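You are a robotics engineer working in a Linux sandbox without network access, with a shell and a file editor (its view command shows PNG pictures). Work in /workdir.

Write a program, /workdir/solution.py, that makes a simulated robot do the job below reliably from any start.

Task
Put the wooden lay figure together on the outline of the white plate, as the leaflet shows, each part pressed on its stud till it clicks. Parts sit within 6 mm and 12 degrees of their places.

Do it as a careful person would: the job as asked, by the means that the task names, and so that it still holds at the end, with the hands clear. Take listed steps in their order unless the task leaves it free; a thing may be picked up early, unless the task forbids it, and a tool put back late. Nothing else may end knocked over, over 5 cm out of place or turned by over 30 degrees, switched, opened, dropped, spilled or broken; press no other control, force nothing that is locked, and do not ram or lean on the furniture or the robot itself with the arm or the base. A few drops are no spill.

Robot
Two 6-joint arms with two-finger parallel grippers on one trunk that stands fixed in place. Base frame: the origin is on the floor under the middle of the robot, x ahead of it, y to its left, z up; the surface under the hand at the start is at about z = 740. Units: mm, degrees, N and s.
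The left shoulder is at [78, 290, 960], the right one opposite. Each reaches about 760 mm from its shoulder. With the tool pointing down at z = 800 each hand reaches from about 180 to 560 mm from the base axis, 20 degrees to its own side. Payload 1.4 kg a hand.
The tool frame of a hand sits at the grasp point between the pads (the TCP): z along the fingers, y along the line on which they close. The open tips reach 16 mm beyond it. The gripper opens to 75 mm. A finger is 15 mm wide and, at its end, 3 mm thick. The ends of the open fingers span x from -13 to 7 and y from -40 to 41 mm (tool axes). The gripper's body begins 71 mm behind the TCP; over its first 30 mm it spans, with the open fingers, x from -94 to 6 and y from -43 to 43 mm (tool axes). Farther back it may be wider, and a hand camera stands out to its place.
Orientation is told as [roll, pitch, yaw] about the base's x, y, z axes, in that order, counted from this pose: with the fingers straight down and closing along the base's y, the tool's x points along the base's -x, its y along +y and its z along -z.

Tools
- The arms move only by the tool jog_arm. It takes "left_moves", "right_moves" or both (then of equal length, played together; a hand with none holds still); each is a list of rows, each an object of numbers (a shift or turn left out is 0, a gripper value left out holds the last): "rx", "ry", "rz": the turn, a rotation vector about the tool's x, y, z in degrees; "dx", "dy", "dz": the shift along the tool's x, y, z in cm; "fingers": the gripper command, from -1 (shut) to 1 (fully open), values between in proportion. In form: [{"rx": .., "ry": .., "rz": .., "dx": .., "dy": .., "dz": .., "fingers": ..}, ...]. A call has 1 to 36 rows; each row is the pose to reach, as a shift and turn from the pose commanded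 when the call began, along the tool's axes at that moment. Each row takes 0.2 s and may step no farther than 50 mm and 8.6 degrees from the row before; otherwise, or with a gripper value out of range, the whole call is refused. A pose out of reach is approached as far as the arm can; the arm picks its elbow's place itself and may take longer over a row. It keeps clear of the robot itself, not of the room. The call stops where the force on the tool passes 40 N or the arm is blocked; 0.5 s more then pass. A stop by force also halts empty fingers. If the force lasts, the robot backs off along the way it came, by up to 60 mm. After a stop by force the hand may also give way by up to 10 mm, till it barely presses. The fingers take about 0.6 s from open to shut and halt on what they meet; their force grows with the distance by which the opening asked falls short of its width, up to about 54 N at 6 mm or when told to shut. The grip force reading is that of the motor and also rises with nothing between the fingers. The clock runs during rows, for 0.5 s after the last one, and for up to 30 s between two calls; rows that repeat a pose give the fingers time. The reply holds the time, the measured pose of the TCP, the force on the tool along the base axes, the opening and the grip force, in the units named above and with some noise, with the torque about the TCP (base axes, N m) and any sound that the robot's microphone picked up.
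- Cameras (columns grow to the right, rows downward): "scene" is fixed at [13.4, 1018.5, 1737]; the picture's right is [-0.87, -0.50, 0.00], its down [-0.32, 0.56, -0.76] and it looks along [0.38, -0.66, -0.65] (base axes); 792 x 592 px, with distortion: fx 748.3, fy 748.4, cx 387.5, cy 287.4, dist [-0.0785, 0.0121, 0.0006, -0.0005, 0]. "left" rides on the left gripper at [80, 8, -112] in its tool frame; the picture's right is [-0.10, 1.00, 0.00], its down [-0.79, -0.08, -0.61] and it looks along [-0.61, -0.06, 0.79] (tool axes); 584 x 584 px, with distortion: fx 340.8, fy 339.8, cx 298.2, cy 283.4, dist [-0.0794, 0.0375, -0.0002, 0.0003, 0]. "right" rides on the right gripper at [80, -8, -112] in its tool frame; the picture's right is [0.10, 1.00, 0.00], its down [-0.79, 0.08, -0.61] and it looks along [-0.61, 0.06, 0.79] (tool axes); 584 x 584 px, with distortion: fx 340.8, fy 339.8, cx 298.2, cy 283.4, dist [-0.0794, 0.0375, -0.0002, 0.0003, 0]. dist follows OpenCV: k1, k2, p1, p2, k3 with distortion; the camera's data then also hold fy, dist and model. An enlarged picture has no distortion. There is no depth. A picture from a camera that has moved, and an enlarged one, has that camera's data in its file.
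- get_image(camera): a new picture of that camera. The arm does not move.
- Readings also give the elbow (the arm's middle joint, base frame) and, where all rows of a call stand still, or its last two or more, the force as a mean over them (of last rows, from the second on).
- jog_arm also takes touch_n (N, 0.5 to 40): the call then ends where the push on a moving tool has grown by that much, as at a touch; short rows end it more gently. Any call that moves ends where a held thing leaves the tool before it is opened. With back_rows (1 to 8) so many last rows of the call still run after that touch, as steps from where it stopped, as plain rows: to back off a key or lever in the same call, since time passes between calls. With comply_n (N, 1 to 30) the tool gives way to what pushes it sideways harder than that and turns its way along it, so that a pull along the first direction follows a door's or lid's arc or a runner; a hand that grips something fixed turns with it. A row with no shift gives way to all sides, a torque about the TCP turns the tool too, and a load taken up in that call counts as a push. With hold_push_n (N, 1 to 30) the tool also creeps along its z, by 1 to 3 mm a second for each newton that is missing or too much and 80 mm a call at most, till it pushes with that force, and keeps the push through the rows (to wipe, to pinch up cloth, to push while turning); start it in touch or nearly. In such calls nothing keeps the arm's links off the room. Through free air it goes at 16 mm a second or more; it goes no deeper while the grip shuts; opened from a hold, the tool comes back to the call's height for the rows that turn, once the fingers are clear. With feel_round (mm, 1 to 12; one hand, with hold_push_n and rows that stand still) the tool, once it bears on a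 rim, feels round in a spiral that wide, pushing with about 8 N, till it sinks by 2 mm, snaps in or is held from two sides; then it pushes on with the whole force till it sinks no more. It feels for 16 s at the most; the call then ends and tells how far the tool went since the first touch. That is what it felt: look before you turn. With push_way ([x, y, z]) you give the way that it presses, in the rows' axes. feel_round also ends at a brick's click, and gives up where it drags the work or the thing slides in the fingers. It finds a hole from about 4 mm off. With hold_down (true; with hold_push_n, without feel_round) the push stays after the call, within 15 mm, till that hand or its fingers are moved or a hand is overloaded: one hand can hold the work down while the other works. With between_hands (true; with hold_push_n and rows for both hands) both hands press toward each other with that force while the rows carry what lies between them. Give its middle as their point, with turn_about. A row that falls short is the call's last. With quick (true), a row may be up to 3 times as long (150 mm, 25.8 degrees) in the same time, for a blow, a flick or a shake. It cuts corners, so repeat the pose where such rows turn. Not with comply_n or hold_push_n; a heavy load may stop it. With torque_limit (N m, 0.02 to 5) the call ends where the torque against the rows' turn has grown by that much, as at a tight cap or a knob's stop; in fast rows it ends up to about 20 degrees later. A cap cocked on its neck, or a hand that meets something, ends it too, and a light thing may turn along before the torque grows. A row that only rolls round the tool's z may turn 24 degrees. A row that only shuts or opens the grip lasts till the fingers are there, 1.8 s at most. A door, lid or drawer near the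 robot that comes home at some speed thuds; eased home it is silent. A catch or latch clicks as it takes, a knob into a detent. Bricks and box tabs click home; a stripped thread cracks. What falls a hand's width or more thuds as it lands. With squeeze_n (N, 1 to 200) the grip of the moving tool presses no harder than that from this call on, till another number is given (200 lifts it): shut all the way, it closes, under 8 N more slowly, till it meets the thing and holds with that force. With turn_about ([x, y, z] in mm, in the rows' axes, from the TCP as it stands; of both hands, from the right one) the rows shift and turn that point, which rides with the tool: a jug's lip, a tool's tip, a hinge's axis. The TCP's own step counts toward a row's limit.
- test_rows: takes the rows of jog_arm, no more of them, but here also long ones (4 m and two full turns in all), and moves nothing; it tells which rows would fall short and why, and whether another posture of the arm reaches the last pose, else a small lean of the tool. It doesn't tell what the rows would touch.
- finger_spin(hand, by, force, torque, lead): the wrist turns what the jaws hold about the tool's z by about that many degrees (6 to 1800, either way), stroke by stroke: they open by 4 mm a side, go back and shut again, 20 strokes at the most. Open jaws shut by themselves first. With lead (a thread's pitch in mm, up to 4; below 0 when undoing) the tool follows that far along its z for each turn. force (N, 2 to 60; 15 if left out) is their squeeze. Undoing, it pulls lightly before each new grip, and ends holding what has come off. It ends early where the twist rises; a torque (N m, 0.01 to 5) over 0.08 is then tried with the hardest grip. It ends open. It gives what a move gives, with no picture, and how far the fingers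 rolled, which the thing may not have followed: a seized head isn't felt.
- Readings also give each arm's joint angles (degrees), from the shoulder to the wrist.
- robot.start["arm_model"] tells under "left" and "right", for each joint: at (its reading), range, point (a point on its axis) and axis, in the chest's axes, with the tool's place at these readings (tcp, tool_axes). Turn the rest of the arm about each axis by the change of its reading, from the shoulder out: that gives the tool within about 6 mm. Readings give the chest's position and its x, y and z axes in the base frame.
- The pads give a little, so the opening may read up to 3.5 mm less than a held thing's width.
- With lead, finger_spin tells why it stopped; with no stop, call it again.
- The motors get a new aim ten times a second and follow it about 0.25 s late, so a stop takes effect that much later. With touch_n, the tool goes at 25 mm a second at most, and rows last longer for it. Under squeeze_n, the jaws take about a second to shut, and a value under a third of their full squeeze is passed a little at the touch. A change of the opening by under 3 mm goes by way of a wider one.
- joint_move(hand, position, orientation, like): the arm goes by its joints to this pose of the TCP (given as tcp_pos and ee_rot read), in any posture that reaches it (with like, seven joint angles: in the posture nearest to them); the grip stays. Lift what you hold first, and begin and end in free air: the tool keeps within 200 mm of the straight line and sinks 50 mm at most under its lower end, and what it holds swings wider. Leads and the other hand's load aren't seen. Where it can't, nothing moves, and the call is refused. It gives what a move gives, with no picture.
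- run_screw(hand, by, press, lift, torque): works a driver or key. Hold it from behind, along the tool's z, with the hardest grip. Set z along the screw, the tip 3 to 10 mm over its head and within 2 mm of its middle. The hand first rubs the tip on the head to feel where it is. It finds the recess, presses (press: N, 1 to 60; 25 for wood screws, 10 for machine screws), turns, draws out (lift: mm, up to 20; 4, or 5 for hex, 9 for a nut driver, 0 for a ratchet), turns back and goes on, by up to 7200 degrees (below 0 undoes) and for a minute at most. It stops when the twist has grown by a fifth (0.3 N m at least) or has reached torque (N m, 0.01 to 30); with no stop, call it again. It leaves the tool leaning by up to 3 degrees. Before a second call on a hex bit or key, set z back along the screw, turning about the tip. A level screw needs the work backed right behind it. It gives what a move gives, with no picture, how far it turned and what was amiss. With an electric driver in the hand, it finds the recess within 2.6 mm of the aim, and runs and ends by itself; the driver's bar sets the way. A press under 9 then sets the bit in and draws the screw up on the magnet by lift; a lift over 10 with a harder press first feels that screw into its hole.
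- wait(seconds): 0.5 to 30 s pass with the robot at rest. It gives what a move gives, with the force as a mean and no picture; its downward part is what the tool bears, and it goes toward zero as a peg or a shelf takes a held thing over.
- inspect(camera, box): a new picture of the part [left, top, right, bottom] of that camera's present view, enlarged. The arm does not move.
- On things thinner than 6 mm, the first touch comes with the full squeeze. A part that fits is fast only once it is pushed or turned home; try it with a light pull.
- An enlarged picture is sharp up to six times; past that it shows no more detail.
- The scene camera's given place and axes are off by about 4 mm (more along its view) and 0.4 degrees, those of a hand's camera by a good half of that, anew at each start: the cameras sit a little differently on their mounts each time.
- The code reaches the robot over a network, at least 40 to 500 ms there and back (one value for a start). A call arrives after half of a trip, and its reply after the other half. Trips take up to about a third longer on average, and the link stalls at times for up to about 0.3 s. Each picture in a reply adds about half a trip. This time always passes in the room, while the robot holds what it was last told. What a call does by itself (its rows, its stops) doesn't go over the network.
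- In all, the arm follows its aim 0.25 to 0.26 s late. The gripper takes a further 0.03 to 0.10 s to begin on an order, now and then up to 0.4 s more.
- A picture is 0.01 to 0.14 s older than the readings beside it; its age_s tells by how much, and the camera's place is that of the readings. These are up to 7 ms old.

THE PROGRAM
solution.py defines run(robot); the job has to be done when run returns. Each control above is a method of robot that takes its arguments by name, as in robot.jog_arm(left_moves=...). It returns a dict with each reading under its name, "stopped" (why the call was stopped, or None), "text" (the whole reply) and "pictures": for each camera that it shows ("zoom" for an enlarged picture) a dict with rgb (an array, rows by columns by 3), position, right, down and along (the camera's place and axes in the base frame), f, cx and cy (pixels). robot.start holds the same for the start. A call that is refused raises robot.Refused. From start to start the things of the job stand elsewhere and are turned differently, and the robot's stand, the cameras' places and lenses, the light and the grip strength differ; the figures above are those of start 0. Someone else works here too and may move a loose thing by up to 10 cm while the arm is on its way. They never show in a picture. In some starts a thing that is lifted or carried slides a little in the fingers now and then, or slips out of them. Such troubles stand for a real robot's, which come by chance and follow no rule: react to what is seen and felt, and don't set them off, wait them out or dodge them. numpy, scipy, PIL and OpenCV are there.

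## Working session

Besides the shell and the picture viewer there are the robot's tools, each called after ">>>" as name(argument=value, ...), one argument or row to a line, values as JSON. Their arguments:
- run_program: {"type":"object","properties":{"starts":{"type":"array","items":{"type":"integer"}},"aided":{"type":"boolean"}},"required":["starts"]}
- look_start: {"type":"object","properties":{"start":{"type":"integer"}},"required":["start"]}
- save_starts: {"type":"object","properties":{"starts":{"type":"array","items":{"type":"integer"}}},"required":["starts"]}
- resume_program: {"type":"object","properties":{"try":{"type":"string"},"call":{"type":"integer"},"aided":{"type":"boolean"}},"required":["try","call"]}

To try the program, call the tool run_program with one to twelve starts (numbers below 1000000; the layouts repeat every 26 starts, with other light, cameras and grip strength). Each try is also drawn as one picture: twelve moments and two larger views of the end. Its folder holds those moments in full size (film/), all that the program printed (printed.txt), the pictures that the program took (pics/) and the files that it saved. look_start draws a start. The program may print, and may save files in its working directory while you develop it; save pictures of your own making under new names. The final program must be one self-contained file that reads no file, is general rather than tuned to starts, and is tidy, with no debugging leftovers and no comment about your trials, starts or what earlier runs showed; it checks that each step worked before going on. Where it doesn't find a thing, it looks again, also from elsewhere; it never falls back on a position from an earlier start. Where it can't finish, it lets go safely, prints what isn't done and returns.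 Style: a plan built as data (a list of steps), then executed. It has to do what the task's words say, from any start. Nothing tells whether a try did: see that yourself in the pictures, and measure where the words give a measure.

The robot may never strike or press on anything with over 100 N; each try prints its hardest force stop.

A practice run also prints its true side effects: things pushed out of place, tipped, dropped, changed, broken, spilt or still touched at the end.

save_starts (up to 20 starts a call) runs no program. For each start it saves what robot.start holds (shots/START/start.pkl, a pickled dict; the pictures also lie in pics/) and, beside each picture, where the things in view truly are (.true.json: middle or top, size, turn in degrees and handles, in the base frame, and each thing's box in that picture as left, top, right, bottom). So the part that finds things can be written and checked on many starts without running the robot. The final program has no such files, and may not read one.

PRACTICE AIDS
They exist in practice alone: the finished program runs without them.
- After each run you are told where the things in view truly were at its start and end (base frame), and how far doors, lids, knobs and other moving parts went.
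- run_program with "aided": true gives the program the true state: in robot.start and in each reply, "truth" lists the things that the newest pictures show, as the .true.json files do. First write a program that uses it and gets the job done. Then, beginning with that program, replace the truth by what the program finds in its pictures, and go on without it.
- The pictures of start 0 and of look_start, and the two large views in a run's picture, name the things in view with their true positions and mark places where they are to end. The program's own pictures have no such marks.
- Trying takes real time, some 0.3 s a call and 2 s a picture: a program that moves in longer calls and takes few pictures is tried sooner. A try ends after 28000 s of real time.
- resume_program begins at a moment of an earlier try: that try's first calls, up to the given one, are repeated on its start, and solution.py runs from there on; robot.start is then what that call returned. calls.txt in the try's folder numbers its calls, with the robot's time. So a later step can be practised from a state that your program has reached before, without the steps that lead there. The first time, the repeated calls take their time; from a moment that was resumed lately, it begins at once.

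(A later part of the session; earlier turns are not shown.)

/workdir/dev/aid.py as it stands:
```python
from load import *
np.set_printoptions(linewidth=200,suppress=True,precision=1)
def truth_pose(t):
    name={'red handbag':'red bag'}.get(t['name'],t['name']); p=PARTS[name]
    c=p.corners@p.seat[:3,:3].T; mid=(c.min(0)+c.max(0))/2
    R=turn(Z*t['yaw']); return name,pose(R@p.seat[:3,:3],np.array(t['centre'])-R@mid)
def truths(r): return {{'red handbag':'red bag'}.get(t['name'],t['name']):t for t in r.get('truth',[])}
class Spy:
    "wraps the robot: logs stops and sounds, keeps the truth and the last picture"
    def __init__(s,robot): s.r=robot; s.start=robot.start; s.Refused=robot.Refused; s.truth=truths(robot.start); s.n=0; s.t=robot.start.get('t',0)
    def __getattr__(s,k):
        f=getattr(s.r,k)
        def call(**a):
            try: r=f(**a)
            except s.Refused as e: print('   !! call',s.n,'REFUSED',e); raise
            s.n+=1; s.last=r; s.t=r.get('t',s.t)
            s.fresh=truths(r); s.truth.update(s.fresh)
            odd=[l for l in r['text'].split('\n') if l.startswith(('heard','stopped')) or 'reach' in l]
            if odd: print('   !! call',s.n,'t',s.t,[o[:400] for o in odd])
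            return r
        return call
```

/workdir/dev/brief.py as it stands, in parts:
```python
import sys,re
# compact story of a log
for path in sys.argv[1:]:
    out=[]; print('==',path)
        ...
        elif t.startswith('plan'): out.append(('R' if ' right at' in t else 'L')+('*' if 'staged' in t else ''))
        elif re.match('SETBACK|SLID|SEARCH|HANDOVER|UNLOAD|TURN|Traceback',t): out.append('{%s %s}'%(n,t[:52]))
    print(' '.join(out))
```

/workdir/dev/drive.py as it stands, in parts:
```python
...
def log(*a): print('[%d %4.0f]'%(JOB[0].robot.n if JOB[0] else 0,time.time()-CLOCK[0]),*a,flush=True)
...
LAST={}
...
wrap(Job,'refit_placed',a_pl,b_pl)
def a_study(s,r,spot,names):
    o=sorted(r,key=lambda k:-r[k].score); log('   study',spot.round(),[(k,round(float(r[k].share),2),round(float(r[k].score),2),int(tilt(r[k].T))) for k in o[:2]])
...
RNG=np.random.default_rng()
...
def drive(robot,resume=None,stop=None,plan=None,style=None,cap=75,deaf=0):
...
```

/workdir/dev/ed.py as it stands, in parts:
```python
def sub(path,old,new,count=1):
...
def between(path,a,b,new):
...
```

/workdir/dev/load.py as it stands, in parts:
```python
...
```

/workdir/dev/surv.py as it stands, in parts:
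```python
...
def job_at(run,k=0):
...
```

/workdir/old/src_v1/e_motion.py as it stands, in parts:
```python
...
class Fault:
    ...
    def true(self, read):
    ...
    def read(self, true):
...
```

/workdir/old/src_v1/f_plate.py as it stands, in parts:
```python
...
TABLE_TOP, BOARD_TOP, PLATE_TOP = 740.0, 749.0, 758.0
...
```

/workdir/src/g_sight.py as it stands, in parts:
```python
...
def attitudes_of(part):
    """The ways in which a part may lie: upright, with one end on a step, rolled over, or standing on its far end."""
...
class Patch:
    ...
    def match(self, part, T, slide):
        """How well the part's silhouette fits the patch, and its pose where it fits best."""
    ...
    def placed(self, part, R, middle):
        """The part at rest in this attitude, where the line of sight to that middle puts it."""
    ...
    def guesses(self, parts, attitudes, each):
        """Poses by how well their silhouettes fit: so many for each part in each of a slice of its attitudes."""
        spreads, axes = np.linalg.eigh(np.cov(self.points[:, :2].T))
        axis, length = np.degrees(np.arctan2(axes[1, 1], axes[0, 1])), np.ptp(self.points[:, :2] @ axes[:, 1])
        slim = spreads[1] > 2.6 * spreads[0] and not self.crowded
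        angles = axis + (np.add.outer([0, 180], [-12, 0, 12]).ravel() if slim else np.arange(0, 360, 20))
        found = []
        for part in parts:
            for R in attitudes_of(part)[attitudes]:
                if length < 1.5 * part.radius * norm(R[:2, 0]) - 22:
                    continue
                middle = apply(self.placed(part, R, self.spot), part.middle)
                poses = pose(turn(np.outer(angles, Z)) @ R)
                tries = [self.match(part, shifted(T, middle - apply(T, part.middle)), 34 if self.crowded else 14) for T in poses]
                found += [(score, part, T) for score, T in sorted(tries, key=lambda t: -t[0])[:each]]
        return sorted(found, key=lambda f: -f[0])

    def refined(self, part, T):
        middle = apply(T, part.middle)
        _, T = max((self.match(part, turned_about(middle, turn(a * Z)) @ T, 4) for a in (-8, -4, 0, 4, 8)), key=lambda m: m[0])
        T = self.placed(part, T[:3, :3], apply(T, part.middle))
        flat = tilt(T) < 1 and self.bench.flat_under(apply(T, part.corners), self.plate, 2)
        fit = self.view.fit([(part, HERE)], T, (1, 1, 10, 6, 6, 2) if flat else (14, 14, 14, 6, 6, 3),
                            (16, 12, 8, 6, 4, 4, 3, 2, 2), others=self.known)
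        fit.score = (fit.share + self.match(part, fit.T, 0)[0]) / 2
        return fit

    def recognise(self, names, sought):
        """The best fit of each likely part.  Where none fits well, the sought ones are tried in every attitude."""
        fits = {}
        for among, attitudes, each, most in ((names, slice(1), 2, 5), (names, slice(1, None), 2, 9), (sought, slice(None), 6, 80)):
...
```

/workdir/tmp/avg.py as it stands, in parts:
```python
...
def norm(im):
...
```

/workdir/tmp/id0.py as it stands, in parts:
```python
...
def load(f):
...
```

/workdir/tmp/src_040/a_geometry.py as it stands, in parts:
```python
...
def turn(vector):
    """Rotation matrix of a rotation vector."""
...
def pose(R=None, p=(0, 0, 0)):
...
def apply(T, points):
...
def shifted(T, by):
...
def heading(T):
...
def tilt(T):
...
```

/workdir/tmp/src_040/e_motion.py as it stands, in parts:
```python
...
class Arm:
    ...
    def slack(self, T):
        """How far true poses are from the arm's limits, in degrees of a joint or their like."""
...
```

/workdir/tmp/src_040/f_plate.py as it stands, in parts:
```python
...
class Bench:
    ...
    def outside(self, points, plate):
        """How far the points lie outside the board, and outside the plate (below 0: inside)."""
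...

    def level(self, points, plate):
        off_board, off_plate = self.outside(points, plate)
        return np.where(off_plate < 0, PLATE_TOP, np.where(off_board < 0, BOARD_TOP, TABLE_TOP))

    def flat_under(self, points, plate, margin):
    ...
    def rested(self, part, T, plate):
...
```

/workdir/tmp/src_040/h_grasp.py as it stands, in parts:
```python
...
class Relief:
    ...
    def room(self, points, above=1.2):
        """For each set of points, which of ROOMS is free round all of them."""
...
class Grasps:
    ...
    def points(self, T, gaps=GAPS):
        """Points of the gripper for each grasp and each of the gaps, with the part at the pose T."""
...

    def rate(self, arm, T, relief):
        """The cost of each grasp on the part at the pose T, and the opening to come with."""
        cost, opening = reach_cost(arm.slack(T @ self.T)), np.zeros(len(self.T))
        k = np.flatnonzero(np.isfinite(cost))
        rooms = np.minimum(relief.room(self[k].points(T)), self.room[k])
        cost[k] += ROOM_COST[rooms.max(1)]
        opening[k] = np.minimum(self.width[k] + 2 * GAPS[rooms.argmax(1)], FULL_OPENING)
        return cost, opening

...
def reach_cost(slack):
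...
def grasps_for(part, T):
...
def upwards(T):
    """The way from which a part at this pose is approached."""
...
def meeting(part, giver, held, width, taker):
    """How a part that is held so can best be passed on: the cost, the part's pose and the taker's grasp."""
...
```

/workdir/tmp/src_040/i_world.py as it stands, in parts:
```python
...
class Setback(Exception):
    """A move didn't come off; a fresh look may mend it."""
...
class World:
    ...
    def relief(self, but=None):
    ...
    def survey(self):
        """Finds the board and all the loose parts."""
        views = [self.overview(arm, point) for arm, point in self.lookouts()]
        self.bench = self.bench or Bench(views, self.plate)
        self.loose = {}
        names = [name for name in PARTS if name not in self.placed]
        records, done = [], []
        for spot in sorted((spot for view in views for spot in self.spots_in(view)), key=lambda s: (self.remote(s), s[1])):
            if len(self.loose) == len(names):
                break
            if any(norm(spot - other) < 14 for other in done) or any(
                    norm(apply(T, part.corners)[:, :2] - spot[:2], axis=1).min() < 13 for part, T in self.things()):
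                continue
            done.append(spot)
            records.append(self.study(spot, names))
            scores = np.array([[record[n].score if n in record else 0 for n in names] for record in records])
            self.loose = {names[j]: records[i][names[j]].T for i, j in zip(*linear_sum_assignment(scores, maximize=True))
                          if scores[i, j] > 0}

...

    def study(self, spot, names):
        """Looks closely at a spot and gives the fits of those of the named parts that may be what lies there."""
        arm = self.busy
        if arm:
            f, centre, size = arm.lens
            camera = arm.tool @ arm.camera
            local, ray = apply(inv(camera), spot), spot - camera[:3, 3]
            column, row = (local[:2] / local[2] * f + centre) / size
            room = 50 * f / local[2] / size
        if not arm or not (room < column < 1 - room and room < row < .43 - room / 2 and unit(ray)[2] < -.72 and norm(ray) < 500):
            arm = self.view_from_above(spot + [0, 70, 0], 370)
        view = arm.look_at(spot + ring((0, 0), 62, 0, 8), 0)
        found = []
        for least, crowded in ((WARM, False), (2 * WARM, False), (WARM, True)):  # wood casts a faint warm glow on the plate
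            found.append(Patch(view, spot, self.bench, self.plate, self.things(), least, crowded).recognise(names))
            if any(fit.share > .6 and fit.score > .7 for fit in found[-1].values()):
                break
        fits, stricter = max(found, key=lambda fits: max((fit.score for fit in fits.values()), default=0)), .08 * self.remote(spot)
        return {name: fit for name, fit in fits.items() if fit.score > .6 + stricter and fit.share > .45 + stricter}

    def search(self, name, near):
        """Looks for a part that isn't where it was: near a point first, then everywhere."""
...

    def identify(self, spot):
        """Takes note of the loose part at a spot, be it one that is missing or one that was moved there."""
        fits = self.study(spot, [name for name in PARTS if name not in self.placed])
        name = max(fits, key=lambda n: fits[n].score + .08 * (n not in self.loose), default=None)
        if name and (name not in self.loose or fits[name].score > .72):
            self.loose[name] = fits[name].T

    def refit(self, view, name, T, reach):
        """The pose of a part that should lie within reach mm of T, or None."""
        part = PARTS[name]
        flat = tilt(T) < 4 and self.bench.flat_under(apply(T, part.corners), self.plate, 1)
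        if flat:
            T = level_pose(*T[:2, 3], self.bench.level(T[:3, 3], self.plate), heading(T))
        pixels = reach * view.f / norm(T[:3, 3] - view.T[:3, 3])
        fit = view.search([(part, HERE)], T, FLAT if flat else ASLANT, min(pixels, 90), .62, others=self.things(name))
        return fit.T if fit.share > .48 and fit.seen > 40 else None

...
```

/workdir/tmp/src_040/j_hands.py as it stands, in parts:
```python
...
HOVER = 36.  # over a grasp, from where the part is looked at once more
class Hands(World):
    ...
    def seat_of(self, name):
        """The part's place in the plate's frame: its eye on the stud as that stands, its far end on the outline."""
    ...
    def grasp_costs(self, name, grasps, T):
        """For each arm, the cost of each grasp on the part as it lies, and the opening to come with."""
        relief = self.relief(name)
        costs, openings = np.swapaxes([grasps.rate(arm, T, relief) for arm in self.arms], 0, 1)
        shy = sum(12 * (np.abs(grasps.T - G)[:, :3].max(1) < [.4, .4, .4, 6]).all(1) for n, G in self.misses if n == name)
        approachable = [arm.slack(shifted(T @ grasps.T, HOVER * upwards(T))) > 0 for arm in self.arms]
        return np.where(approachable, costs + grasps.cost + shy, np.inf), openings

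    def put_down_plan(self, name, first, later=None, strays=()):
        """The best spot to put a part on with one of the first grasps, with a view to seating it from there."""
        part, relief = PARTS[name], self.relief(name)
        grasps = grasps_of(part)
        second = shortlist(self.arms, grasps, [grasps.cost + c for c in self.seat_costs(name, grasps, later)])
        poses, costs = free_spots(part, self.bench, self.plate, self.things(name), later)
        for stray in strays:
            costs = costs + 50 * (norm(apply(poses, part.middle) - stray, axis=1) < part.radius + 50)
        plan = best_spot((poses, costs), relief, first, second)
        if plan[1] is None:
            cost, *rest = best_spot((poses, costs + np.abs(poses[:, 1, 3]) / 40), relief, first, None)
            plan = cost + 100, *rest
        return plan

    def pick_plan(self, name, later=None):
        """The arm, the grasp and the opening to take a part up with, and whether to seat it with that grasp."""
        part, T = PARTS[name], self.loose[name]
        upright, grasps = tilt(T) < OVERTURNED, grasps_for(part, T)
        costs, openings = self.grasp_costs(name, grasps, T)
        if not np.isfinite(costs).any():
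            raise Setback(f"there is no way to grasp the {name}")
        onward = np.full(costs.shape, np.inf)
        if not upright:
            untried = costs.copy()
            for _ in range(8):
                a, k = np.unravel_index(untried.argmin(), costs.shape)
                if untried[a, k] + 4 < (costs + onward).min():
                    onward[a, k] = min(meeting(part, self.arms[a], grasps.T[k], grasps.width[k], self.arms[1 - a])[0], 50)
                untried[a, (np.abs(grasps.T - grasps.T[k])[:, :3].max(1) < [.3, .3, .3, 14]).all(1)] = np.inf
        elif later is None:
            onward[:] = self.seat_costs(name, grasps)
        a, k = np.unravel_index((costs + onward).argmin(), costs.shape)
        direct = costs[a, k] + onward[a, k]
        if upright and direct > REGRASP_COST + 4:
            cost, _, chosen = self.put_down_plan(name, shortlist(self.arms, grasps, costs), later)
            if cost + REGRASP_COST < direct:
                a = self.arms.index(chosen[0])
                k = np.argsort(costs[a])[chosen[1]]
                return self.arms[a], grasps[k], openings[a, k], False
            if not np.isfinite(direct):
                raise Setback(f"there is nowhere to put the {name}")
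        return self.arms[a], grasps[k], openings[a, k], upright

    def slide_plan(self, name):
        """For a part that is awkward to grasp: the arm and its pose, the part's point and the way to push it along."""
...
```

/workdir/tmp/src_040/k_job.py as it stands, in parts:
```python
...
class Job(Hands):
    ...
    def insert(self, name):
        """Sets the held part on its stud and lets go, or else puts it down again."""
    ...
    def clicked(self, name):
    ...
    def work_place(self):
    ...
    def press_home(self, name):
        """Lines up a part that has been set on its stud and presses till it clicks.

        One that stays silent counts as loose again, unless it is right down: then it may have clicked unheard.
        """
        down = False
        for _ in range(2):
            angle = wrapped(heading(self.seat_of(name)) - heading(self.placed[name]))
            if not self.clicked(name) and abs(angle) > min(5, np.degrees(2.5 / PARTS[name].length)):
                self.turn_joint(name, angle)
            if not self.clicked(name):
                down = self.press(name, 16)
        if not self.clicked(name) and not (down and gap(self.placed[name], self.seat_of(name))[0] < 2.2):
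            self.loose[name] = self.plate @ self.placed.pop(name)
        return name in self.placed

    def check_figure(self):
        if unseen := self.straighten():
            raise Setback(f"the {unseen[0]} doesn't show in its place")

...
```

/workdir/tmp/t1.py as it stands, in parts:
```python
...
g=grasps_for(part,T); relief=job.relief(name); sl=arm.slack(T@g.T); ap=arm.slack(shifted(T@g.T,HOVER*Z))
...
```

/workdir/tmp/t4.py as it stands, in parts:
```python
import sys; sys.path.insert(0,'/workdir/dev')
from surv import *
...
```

View /workdir/tmp/a.jpg

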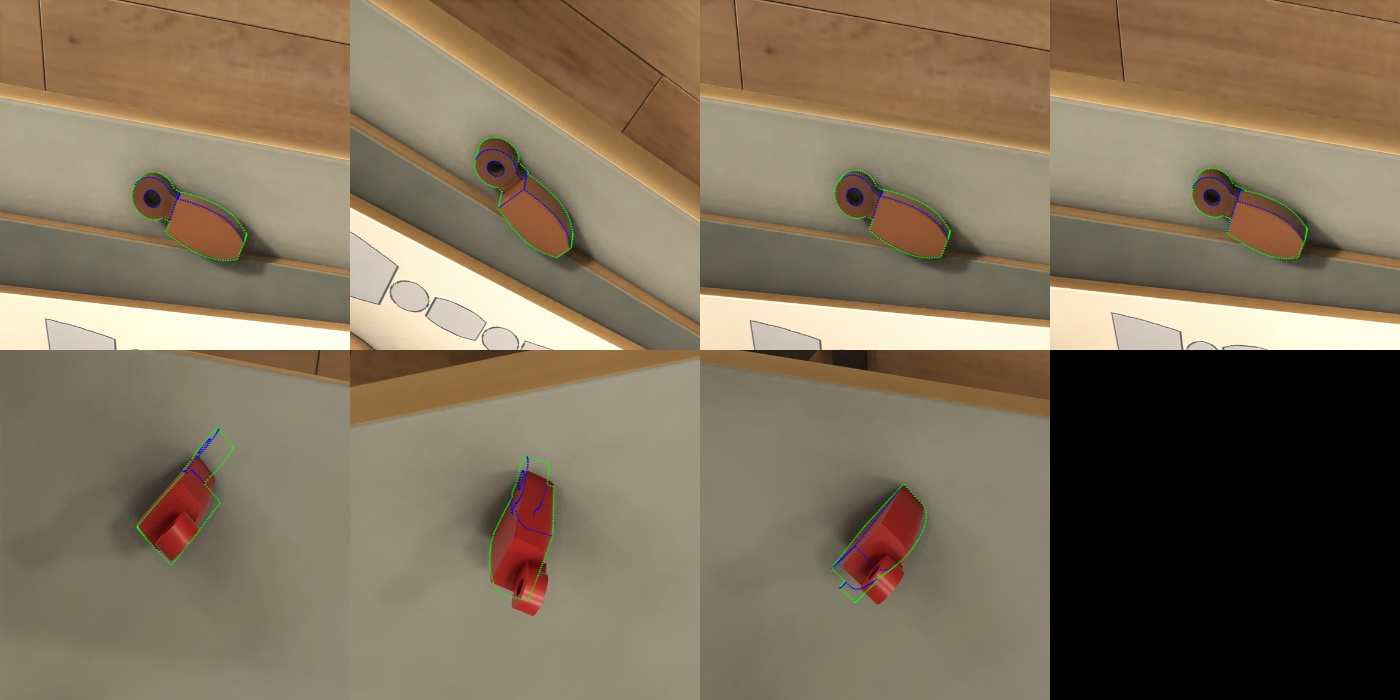

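```bash
cd /workdir; cat > tmp/e1.py <<'E'
import sys; sys.path.insert(0,'/workdir/dev')
from ed import *
sub('g_sight.py','''        angles = axis + (np.add.outer([0, 180], [-12, 0, 12]).ravel() if slim else np.arange(0, 360, 20))
        found = []
''','''        found = []
''')
sub('g_sight.py','''                if length < 1.5 * part.radius * norm(R[:2, 0]) - 22:
                    continue
''','''                lying = R[2, 0] > -.9
                if lying and length < 1.5 * part.radius - 22:
                    continue
                angles = axis + (np.add.outer([0, 180], [-12, 0, 12]).ravel() if slim and lying else np.arange(0, 360, 20))
''')
E
python tmp/e1.py; python tmp/t4.py; python - <<'E'
import re,glob,collections
# surveys in which two studies had the same best label
for f in sorted(glob.glob('/workdir/runs/0[34]*/log.txt')):
    txt=open(f).read().split('STEP 1 ')[0].split('SEARCH')[0]; rec=[re.findall(r"\('([a-z ]+)', ([\d.]+), ([\d.]+), (\d+)\)",l) for l in txt.splitlines() if 'study' in l]; rec=[r for r in rec if r]
    c=collections.Counter(r[0][0] for r in rec)
    for n,k in c.items():
        if k>1: print(f[14:25],[r for r in rec if r[0][0]==n])
E
```

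```text
492 535 2.3s [('dark hand', 0.57, 0.61, 175, [326.0, -123.0, 754.0]), ('dark foot', 0.89, 0.77, 179, [328.0, -123.0, 748.0])]
496 525 2.1s [('dark foot', 0.82, 0.72, 179, [328.0, -124.0, 748.0]), ('dark hand', 0.54, 0.59, 179, [325.0, -125.0, 751.0]), ('dark forearm', 0.24, 0.35, 24, [328.0, -117.0, 757.0])]
520 531 2.4s [('dark hand', 0.58, 0.62, 176, [327.0, -123.0, 753.0]), ('dark foot', 0.89, 0.76, 179, [329.0, -123.0, 748.0])]
660 540 1.9s [('dark hand', 0.7, 0.68, 178, [326.0, -123.0, 750.0]), ('dark foot', 0.85, 0.74, 179, [328.0, -123.0, 747.0])]
861 765 0.3s [('red bag', 0.6, 0.75, 89, [360.0, -536.0, 764.0])]
865 987 0.5s [('red bag', 0.69, 0.82, 91, [361.0, -537.0, 764.0])]
939 880 0.3s [('red bag', 0.69, 0.82, 91, [362.0, -536.0, 762.0])]
030_start12 [[('dark foot', '0.68', '0.75', '0'), ('dark hand', '0.6', '0.72', '0')], [('dark foot', '0.86', '0.86', '0'), ('dark hand', '0.59', '0.71', '0')]]
035_start38 [[('dark foot', '0.67', '0.75', '0'), ('dark hand', '0.58', '0.7', '0')], [('dark foot', '0.9', '0.92', '0'), ('dark hand', '0.6', '0.76', '0')]]
039_start67 [[('pale forearm', '0.72', '0.82', '1'), ('pale foot', '0.7', '0.73', '1')], [('pale forearm', '0.53', '0.6', '97')]]
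```

View /workdir/tmp/a.jpg

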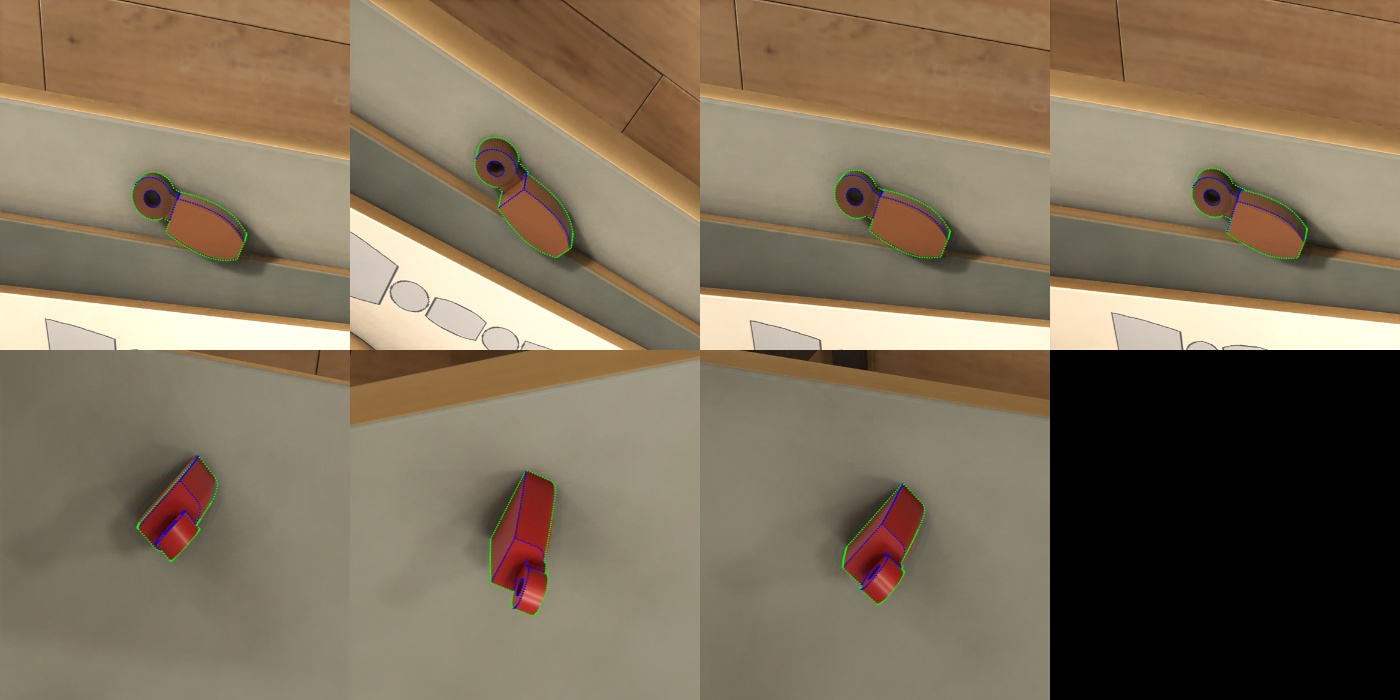

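```bash
cd /workdir; cat > tmp/e1.py <<'E'
import sys; sys.path.insert(0,'/workdir/dev')
from ed import *
sub('f_plate.py','''    def level(self, points, plate):
        off_board, off_plate = self.outside(points, plate)
        return np.where(off_plate < 0, PLATE_TOP, np.where(off_board < 0, BOARD_TOP, TABLE_TOP))
''','''    def level(self, points, plate, inset=0):
        off_board, off_plate = self.outside(points, plate)
        return np.where(off_plate < -inset, PLATE_TOP, np.where(off_board < -inset, BOARD_TOP, TABLE_TOP))
''')
sub('g_sight.py','''        fit.score = (fit.share + self.match(part, fit.T, 0)[0]) / 2
        return fit
''','''        fit.score = (fit.share + self.match(part, fit.T, 0)[0]) / 2
        corners, ray = apply(fit.T, part.corners), self.view.T[:3, 3] - apply(fit.T, part.middle)
        sunk = (self.bench.level(corners, self.plate, 4) - corners[:, 2]).max()
        fit.T = shifted(fit.T, max(sunk - .5, 0) * ray / ray[2])
        return fit
''')
sub('i_world.py','''            scores = np.array([[record[n].score if n in record else 0 for n in names] for record in records])
''','''            scores = np.array([[record[n].score if n in record else 0 for n in names] for record in records])
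            scores[scores < scores.max(1, keepdims=True) - .1] = 0
''')
sub('i_world.py','def study(self, spot, names):','def study(self, spot, names, sought=()):')
sub('i_world.py','least, crowded).recognise(names))','least, crowded).recognise(names, sought))')
between('i_world.py','    def identify(','    def refit(','''    def identify(self, spot, favour=.08):
        """Takes note of the loose part at a spot, be it one that is missing (these are favoured) or one that was moved there."""
        names = [name for name in PARTS if name not in self.placed]
        fits = self.study(spot, names, [name for name in names if name not in self.loose])
        name = max(fits, key=lambda n: fits[n].score + favour * (n not in self.loose), default=None)
        if name and (name not in self.loose or fits[name].score > .72):
            self.loose[name] = fits[name].T

''')
between('k_job.py','        if not self.clicked(name) and not (down','    def check_figure','''        if not self.clicked(name):
            T = self.placed.pop(name)
            self.identify(apply(self.plate @ T, PARTS[name].middle), 0)
            if down and name in self.loose and gap(T, self.seat_of(name))[0] < 2.2 and gap(self.loose[name], self.plate @ T)[0] < 4:
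                self.placed[name] = T
                del self.loose[name]
        return name in self.placed

''')
sub('k_job.py','''        One that stays silent counts as loose again, unless it is right down: then it may have clicked unheard.
''','''        One that stays silent counts as loose again, unless it is right down and no look-alike: then it may have clicked unheard.
''')
sub('h_grasp.py','''    def rate(self, arm, T, relief):
        """The cost of each grasp on the part at the pose T, and the opening to come with."""
        cost, opening = reach_cost(arm.slack(T @ self.T)), np.zeros(len(self.T))
        k = np.flatnonzero(np.isfinite(cost))
        rooms = np.minimum(relief.room(self[k].points(T)), self.room[k])
''','''    def rate(self, arm, T, relief, tight=False):
        """The cost of each grasp on the part at the pose T, and the opening to come with; if tight, with nothing to spare."""
        cost, opening = reach_cost(arm.slack(T @ self.T) + 2.5 * tight) + 10 * tight, np.zeros(len(self.T))
        k = np.flatnonzero(np.isfinite(cost))
        rooms = np.minimum(relief.room(self[k].points(T), 0 if tight else 1.2), self.room[k])
''')
between('j_hands.py','        costs, openings = np.swapaxes([grasps.rate','    def put_down_plan','''        shy = sum(12 * (np.abs(grasps.T - G)[:, :3].max(1) < [.4, .4, .4, 6]).all(1) for n, G in self.misses if n == name)
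        approachable = [arm.slack(shifted(T @ grasps.T, HOVER * upwards(T))) > 0 for arm in self.arms]
        for tight in (False, True):
            costs, openings = np.swapaxes([grasps.rate(arm, T, relief, tight) for arm in self.arms], 0, 1)
            costs = np.where(approachable, costs + grasps.cost + shy, np.inf)
            if np.isfinite(costs).any():
                break
        return costs, openings

''')
sub('j_hands.py','''        if not np.isfinite(costs).any():
            raise Setback(f"there is no way to grasp the {name}")
''','''        if not np.isfinite(costs).any():
            self.search(name, apply(T, part.middle))
            raise Setback(f"there is no way to grasp the {name}")
''')
E
python tmp/e1.py; sed -i 's/def a_study(s,r,spot,names):/def a_study(s,r,spot,names,*a):/' dev/drive.py; python tmp/t1.py | head -20; cat > tmp/t6.py <<'E'
import sys; sys.path.insert(0,'/workdir/dev')
from surv import *
job=job_at('040_start75',2); name='wooden pelvis'; part=PARTS[name]
T=job.loose[name]; print(T,heading(T)); g=grasps_for(part,T); c,o=job.grasp_costs(name,g,T); print(np.sort(c.ravel())[:8])
p=job.slide_plan(name); print(p and p[2:]); a,g,o,d=job.pick_plan(name,job.work_place()); print(a.hand,apply(g.T,16*Z),o,d,a.slack(T@g.T))
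E
python tmp/t6.py; python dev/brief.py runs/040_start75 | cut -c1-1500; grep -n "SLID\|plan wooden pelvis" runs/040_start75/log.txt runs/036_start23/log.txt
```

```text
[ 0.3  0.3  0.  -2.8  1.4 -1.7  0.   0.   0.1  0.6  0.5 -0.   0.1 -0.8 -0.2 -9.5  2.9  2.1]
417
  w 6 slack 1.9 1.8 lean 53 yaw 5 tip [-25.2  -1.7  15.6] rooms [0 0 0] [1 0 0] need 0.5 at [ 108.  -30. -118.] (array([-6.6, 72.4, 53.4,  1.8, 81.1, -6.7]), np.float64(485.6335619921085))
  w 6 slack -3.2 -3.4 lean 53 yaw 15 tip [-25.   -0.9  15.6] rooms [0 0 0] [1 2 1] need 0.5 at [ 108.  -30. -118.] (array([ -8.5,  74.6,  48.4,   6.4,  71.8, -14.3]), np.float64(492.8593985156382))
  w 6 slack -3.2 -3.3 lean 53 yaw 15 tip [-25.   -0.9  14.2] rooms [0 0 0] [1 1 0] need 1.9 at [ 108.  -30. -118.] (array([ -8.5,  74.8,  48.4,   6.3,  71.8, -14.3]), np.float64(492.8959439738023))
  w 6 slack -5.0 -5.6 lean 50 yaw 5 tip [-25.2  -1.7  15.4] rooms [5 5 5] [1 0 0] need -7.4 at [  94.  -30. -100.] (array([-6.5, 74.8, 46.3,  9.5, 81.6, -7.1]), np.float64(495.5280146492898))
  w 6 slack -9.8 -10.5 lean 50 yaw 15 tip [-25.   -0.9  15.4] rooms [5 5 5] [1 2 1] need -7.4 at [  94.  -30. -100.] (array([ -8.2,  77.5,  40.4,  14.5,  72.7, -15.1]), np.float64(502.4014586018549))
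  w 6 slack -9.8 -10.4 lean 50 yaw 15 tip [-25.   -0.9  14. ] rooms [5 5 5] [1 1 0] need -6.0 at [  94.  -30. -100.] (array([ -8.2,  77.6,  40.4,  14.4,  72.7, -15.1]), np.float64(502.4129780703298))
  w 6 slack -11.8 -12.1 lean 53 yaw 25 tip [-24.9  -0.   15.6] rooms [0 0 0] [1 3 3] need 0.6 at [ 108.  -30. -118.] (array([-10.3,  79.5,  37.6,  15.5,  62.9, -22.7]), np.float64(505.12517871435864))
  w 6 slack -11.8 -12.1 lean 53 yaw 25 tip [-24.9  -0.   14.2] rooms [0 0 0] [1 3 3] need 2.0 at [ 108.  -30. -118.] (array([-10.3,  79.6,  37.6,  15.4,  62.9, -22.7]), np.float64(505.1521196261292))
  w 16 slack -11.9 -11.9 lean 53 yaw 25 tip [-24.9  -0.    7.6] rooms [0 0 0] [1 2 2] need 8.6 at [ 108.  -30. -118.] (array([-10.3,  80.5,  37.4,  14.7,  62.9, -22.7]), np.float64(505.3313551329221))
  w 6 slack -18.0 -18.8 lean 50 yaw 25 tip [-24.9  -0.   15.4] rooms [5 5 5] [1 3 3] need -7.3 at [  94.  -30. -100.] (array([ -9.8,  85. ,  24.3,  26.3,  64.4, -23.7]), np.float64(514.0750849879518))
  w 6 slack -18.0 -18.8 lean 50 yaw 25 tip [-24.9  -0.   15.4] rooms [5 5 5] [1 3 3] need -7.3 at [  94.  -30. -100.] (array([ -9.8,  85. ,  24.3,  26.3,  64.4, -23.7]), np.float64(514.0750849879518))
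  w 6 slack -18.0 -18.7 lean 50 yaw 25 tip [-24.9  -0.   14. ] rooms [5 5 5] [1 2 2] need -5.9 at [  94.  -30. -100.] (array([ -9.8,  85.2,  24.3,  26.1,  64.4, -23.7]), np.float64(514.0783087393686))
  w 6 slack -18.0 -18.7 lean 50 yaw 25 tip [-24.9  -0.   14. ] rooms [5 5 5] [1 2 2] need -5.9 at [  94.  -30. -100.] (array([ -9.8,  85.2,  24.3,  26.1,  64.4, -23.7]), np.float64(514.0783087393686))
  w 16 slack -18.1 -18.5 lean 50 yaw 25 tip [-24.9  -0.    7.4] rooms [0 0 0] [1 1 1] need 0.7 at [  94.  -30. -100.] (array([ -9.8,  86. ,  24.1,  25.4,  64.4, -23.7]), np.float64(514.1448580219948))
  w 16 slack -18.1 -18.5 lean 50 yaw 25 tip [-24.9  -0.    7.4] rooms [0 0 0] [1 1 1] need 0.7 at [  94.  -30. -100.] (array([ -9.8,  86. ,  24.1,  25.4,  64.4, -23.7]), np.float64(514.1448580219948))
  w 56 slack -18.7 -18.5 lean 53 yaw -3 tip [10.5 -2.4  9. ] rooms [0 0 0] [0 0 3] need 7.1 at [ 108.  -30. -118.] (array([-3.3, 89. , 20.7, 17.3, 90.1,  0.2]), np.float64(515.2953690545842))
  w 6 slack -19.0 -20.1 lean 46 yaw 15 tip [-25.5  -0.8  15.1] rooms [5 5 5] [1 1 0] need -8.7 at [ 6.5 -8.3 16. ] (array([ -7.9,  86.2,  20. ,  30.1,  74.1, -15.9]), np.float64(515.4904577482555))
  w 56 slack -20.5 -20.3 lean 53 yaw 7 tip [10.8 -1.6  9. ] rooms [0 0 0] [2 3 4] need 7.1 at [ 108.  -30. -118.] (array([-5.2, 92.4, 13.8, 21.5, 80.6, -7.1]), np.float64(517.7169072090751))
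[[   0.9   -0.4    0.   761.1]
 [   0.4    0.9   -0.  -343.5]
 [  -0.     0.     1.   739.5]
 [   0.     0.     0.     1. ]] 24.504946481733484
[34.4  inf  inf  inf  inf  inf  inf  inf]
None
right [-25.2  -1.7  15.6] 10.9 False 1.937161980280615
== runs/040_start75
|0 look_round: |69 clear_the_way: R* R* L* R* L* L* L* |164 pull_plate: |178 pelvis: {189 SEARCH pelvis [ 747. -358.  749.]} {194 SLID pelvis [ 759. -345.  749.] to [ 759. -359.  751} {204 SEARCH pelvis [ 752. -350.  751.]} {209 SLID pelvis [ 759. -359.  751.] to [ 755. -342.  751} {219 SEARCH pelvis [ 745. -360.  751.]} {224 SLID pelvis [ 755. -342.  751.] to [ 749. -358.  751} {224 SETBACK there is no way to grasp the pelvis} {224 SETBACK there is no way to grasp the pelvis} {224 SETBACK there is no way to grasp the pelvis} {224 SETBACK there is no way to grasp the pelvis} {224 SETBACK there is no way to grasp the pelvis} {224 SETBACK there is no way to grasp the pelvis}
runs/040_start75/log.txt:107:[194  342]  SLID wooden pelvis [ 759. -345.  749.] to [ 759. -359.  751.] tilt 0 hd 30 at [-23.5   0.   10. ] way [-10.  -17.3   0. ] tip [ 766.7 -306.5  747.3] z [ 81.  15. -57.]
runs/040_start75/log.txt:112:[209  378]  SLID wooden pelvis [ 759. -359.  751.] to [ 755. -342.  751.] tilt 1 hd 42 at [-23.5   0.   10. ] way [-10.   17.3   0. ] tip [ 744.1 -375.   751.2] z [ 70.  11. -71.]
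runs/040_start75/log.txt:117:[224  406]  SLID wooden pelvis [ 755. -342.  751.] to [ 749. -358.  751.] tilt 1 hd 44 at [-2.5  0.  10. ] way [-10.  -17.3   0. ] tip [ 775.9 -306.1  753.9] z [ 80.  16. -57.]grep: runs/036_start23/log.txt: No such file or directory
```

```bash
cd /workdir; cat > tmp/t7.py <<'E'
import sys,json; sys.path.insert(0,'/workdir/dev')
from aid import *
rows=[]
for s in range(26):
    th={}
    for f in glob.glob('/workdir/shots/%d/pics/*.true.json'%s): th|=truths({'truth':json.load(open(f))['things']})
    for n,t in th.items():
        if n in PARTS:
            c=np.array(t['centre']); rows.append((round(norm(np.abs(c[:2])-[60,300])),s,n,c.round().tolist(),t['tilt']))
for r in sorted(rows)[::-1][:16]: print(r)
E
python tmp/t7.py; ls runs | grep -E "start(23|49|75)$"; grep -n "SLID\|plan wooden pelvis" runs/*_start23/log.txt | cut -c1-260
```

```text
(711, 3, 'wooden chest', [766.0, 380.0, 760.0], 0)
(707, 19, 'pale foot', [760.0, 402.0, 748.0], 0)
(695, 20, 'dark shin', [754.0, -272.0, 749.0], 0)
(692, 13, 'pale foot', [752.0, 298.0, 748.0], 0)
(683, 9, 'pale foot', [736.0, 400.0, 749.0], 91)
(682, 14, 'wooden waist', [740.0, -353.0, 755.0], 35)
(672, 14, 'wooden chest', [730.0, 255.0, 760.0], 0)
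(672, 5, 'wooden chest', [706.0, 485.0, 760.0], 0)
(654, 3, 'wooden waist', [712.0, -249.0, 758.0], 0)
(651, 18, 'wooden chest', [703.0, 400.0, 757.0], 8)
(647, 3, 'wooden neck', [684.0, 470.0, 757.0], 0)
(646, 15, 'dark forearm', [702.0, -375.0, 757.0], 0)
(644, 13, 'wooden waist', [700.0, -372.0, 749.0], 0)
(641, 13, 'wooden neck', [684.0, 447.0, 749.0], 2)
(640, 15, 'wooden chest', [700.0, 311.0, 760.0], 0)
(637, 17, 'wooden pelvis', [695.0, -349.0, 759.0], 0)
030_start23
032_start23
033_start23
036_start23
040_start75
```

```bash
cd /workdir; cat > tmp/t8.py <<'E'
import sys; sys.path.insert(0,'/workdir/dev')
from surv import *
run='040_start87'; ck=[i for i,f in enumerate(sorted(glob.glob(f'runs/{run}/ck/*'))) if '/20_' in f][0]
job=job_at(run,ck); job.loose={}; job.placed={}; rng=np.random.default_rng(int(sys.argv[1]))
for name in sys.argv[2:]:
    part=PARTS[name]; out=[]
    for i,R0 in enumerate(attitudes_of(part)):
        if tilt(pose(R0))<OVERTURNED or R0[2,1]<-.1: continue
        cs=[]
        for k in range(3):
            T=job.bench.rested(part,pose(turn(Z*rng.uniform(0,360))@R0,[rng.uniform(360,560),rng.choice([-1,1])*rng.uniform(290,400),800]),job.plate); job.loose={name:T}
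            g=grasps_for(part,T); c,o=job.grasp_costs(name,g,T)
            if not np.isfinite(c).any(): cs.append('none'); continue
            arm,g,o,d=job.pick_plan(name); m=meeting(part,arm,g.T,g.width,job.arms[arm is job.arms[0]])[0]; cs.append('%.0f+%.0f'%(c.min(),m))
        out.append('%d/%d:%s'%(np.degrees(np.arctan2(R0[2,1],R0[2,2])),np.degrees(np.arcsin(-R0[2,0])),','.join(cs)))
    print(name,*out,flush=True)
E
(python tmp/t8.py 0 "red bag" "wooden head" "dark foot" "wooden pelvis" "wooden neck" > tmp/o1.txt 2>&1 &  python tmp/t8.py 1 "dark hand" "wooden chest" "wooden waist" "pale hand" "dark thigh" > tmp/o2.txt 2>&1; wait); cat tmp/o1.txt tmp/o2.txt
```

```text
red bag 0/90:0+4,0+4,0+4 89/-13:0+5,0+5,0+5 127/-8:0+4,0+4,0+7 155/-1:0+4,0+5,0+6 180/0:0+5,0+4,0+6
wooden head 0/90:0+3,0+3,0+3 89/-13:0+7,0+5,0+4 127/-8:0+3,0+6,0+3 155/-7:0+4,0+4,0+4 180/-10:0+4,0+6,0+6
dark foot 0/90:0+2,0+2,0+3 89/-2:0+5,0+10,0+4 127/4:0+7,0+4,0+4 155/3:0+4,0+4,0+6 180/0:0+4,0+5,0+6
wooden pelvis 89/-22:0+8,0+7,0+8 127/-18:0+8,0+6,0+8 155/-9:0+8,0+9,0+10 180/0:0+6,0+7,0+6
wooden neck 89/0:0+5,0+5,0+5 127/8:0+5,0+2,0+4 155/3:0+5,1+5,0+5 180/0:0+6,0+6,0+6
dark hand 0/90:0+4,0+4,0+4 89/0:0+5,0+5,0+5 127/6:0+3,0+5,0+4 155/3:0+6,0+5,0+5 180/0:0+6,0+6,0+5
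wooden chest 89/-40:0+4,0+4,0+4 127/-28:0+4,0+3,0+4 155/-13:2+6,2+5,2+5 180/-6:3+5,1+5,3+8
wooden waist 89/0:0+6,0+3,0+5 127/0:0+4,0+4,0+4 155/0:0+3,0+5,0+3 180/0:0+6,0+4,0+6
pale hand 89/0:0+5,0+5,0+5 127/6:0+4,0+4,0+5 155/3:0+5,0+5,0+5 180/0:0+6,0+6,0+6
dark thigh 89/4:0+4,0+4,0+8 127/4:0+6,0+4,0+5 155/3:0+3,0+3,0+4 180/4:0+5,8+5,0+4
```

```bash
cd /workdir; cat >> dev/drive.py <<'E'
_jog=Arm.jog
def dropping_jog(s,path,opening=None,after=0):
    job=JOB[0]
    if LAST.get('drops') and job.load and job.busy is s and sys._getframe(2).f_code.co_name=='travel' and 'hand_over' not in [f.name for f in traceback.extract_stack()]:
        name=job.load.part.name
        if name not in LAST['dropped'] and s.width>3:
            LAST['dropped'].add(name)
            if RNG.random()<LAST['drops'] and len(path)>2:
                k=RNG.integers(1,len(path)); _jog(s,path[:k]); log(' DROP',name,apply(job.load.at(s),job.load.part.middle).round())
                _jog(s,[s.read]*2,s.width+RNG.uniform(3,8)); _jog(s,[s.read]*3,0)
                return _jog(s,path[k:])
    return _jog(s,path,opening,after)
Arm.jog=dropping_jog; LAST['dropped']=set()
E
sed -i "s/SETBACK|SLID/DROP|SETBACK|SLID/" dev/brief.py
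cat > solution.py <<'E'
import sys,os; sys.path.insert(0,'/workdir/dev')
from drive import *
def run(robot):
    LAST['drops']=.6
    drive(robot,cap=70)
E
timeout 500 python dev/mock.py 2:7
```

```text
2 7 calls 824 cpu 43 mem 236 downs 11 ['turn pale forearm -14.0'] []
```

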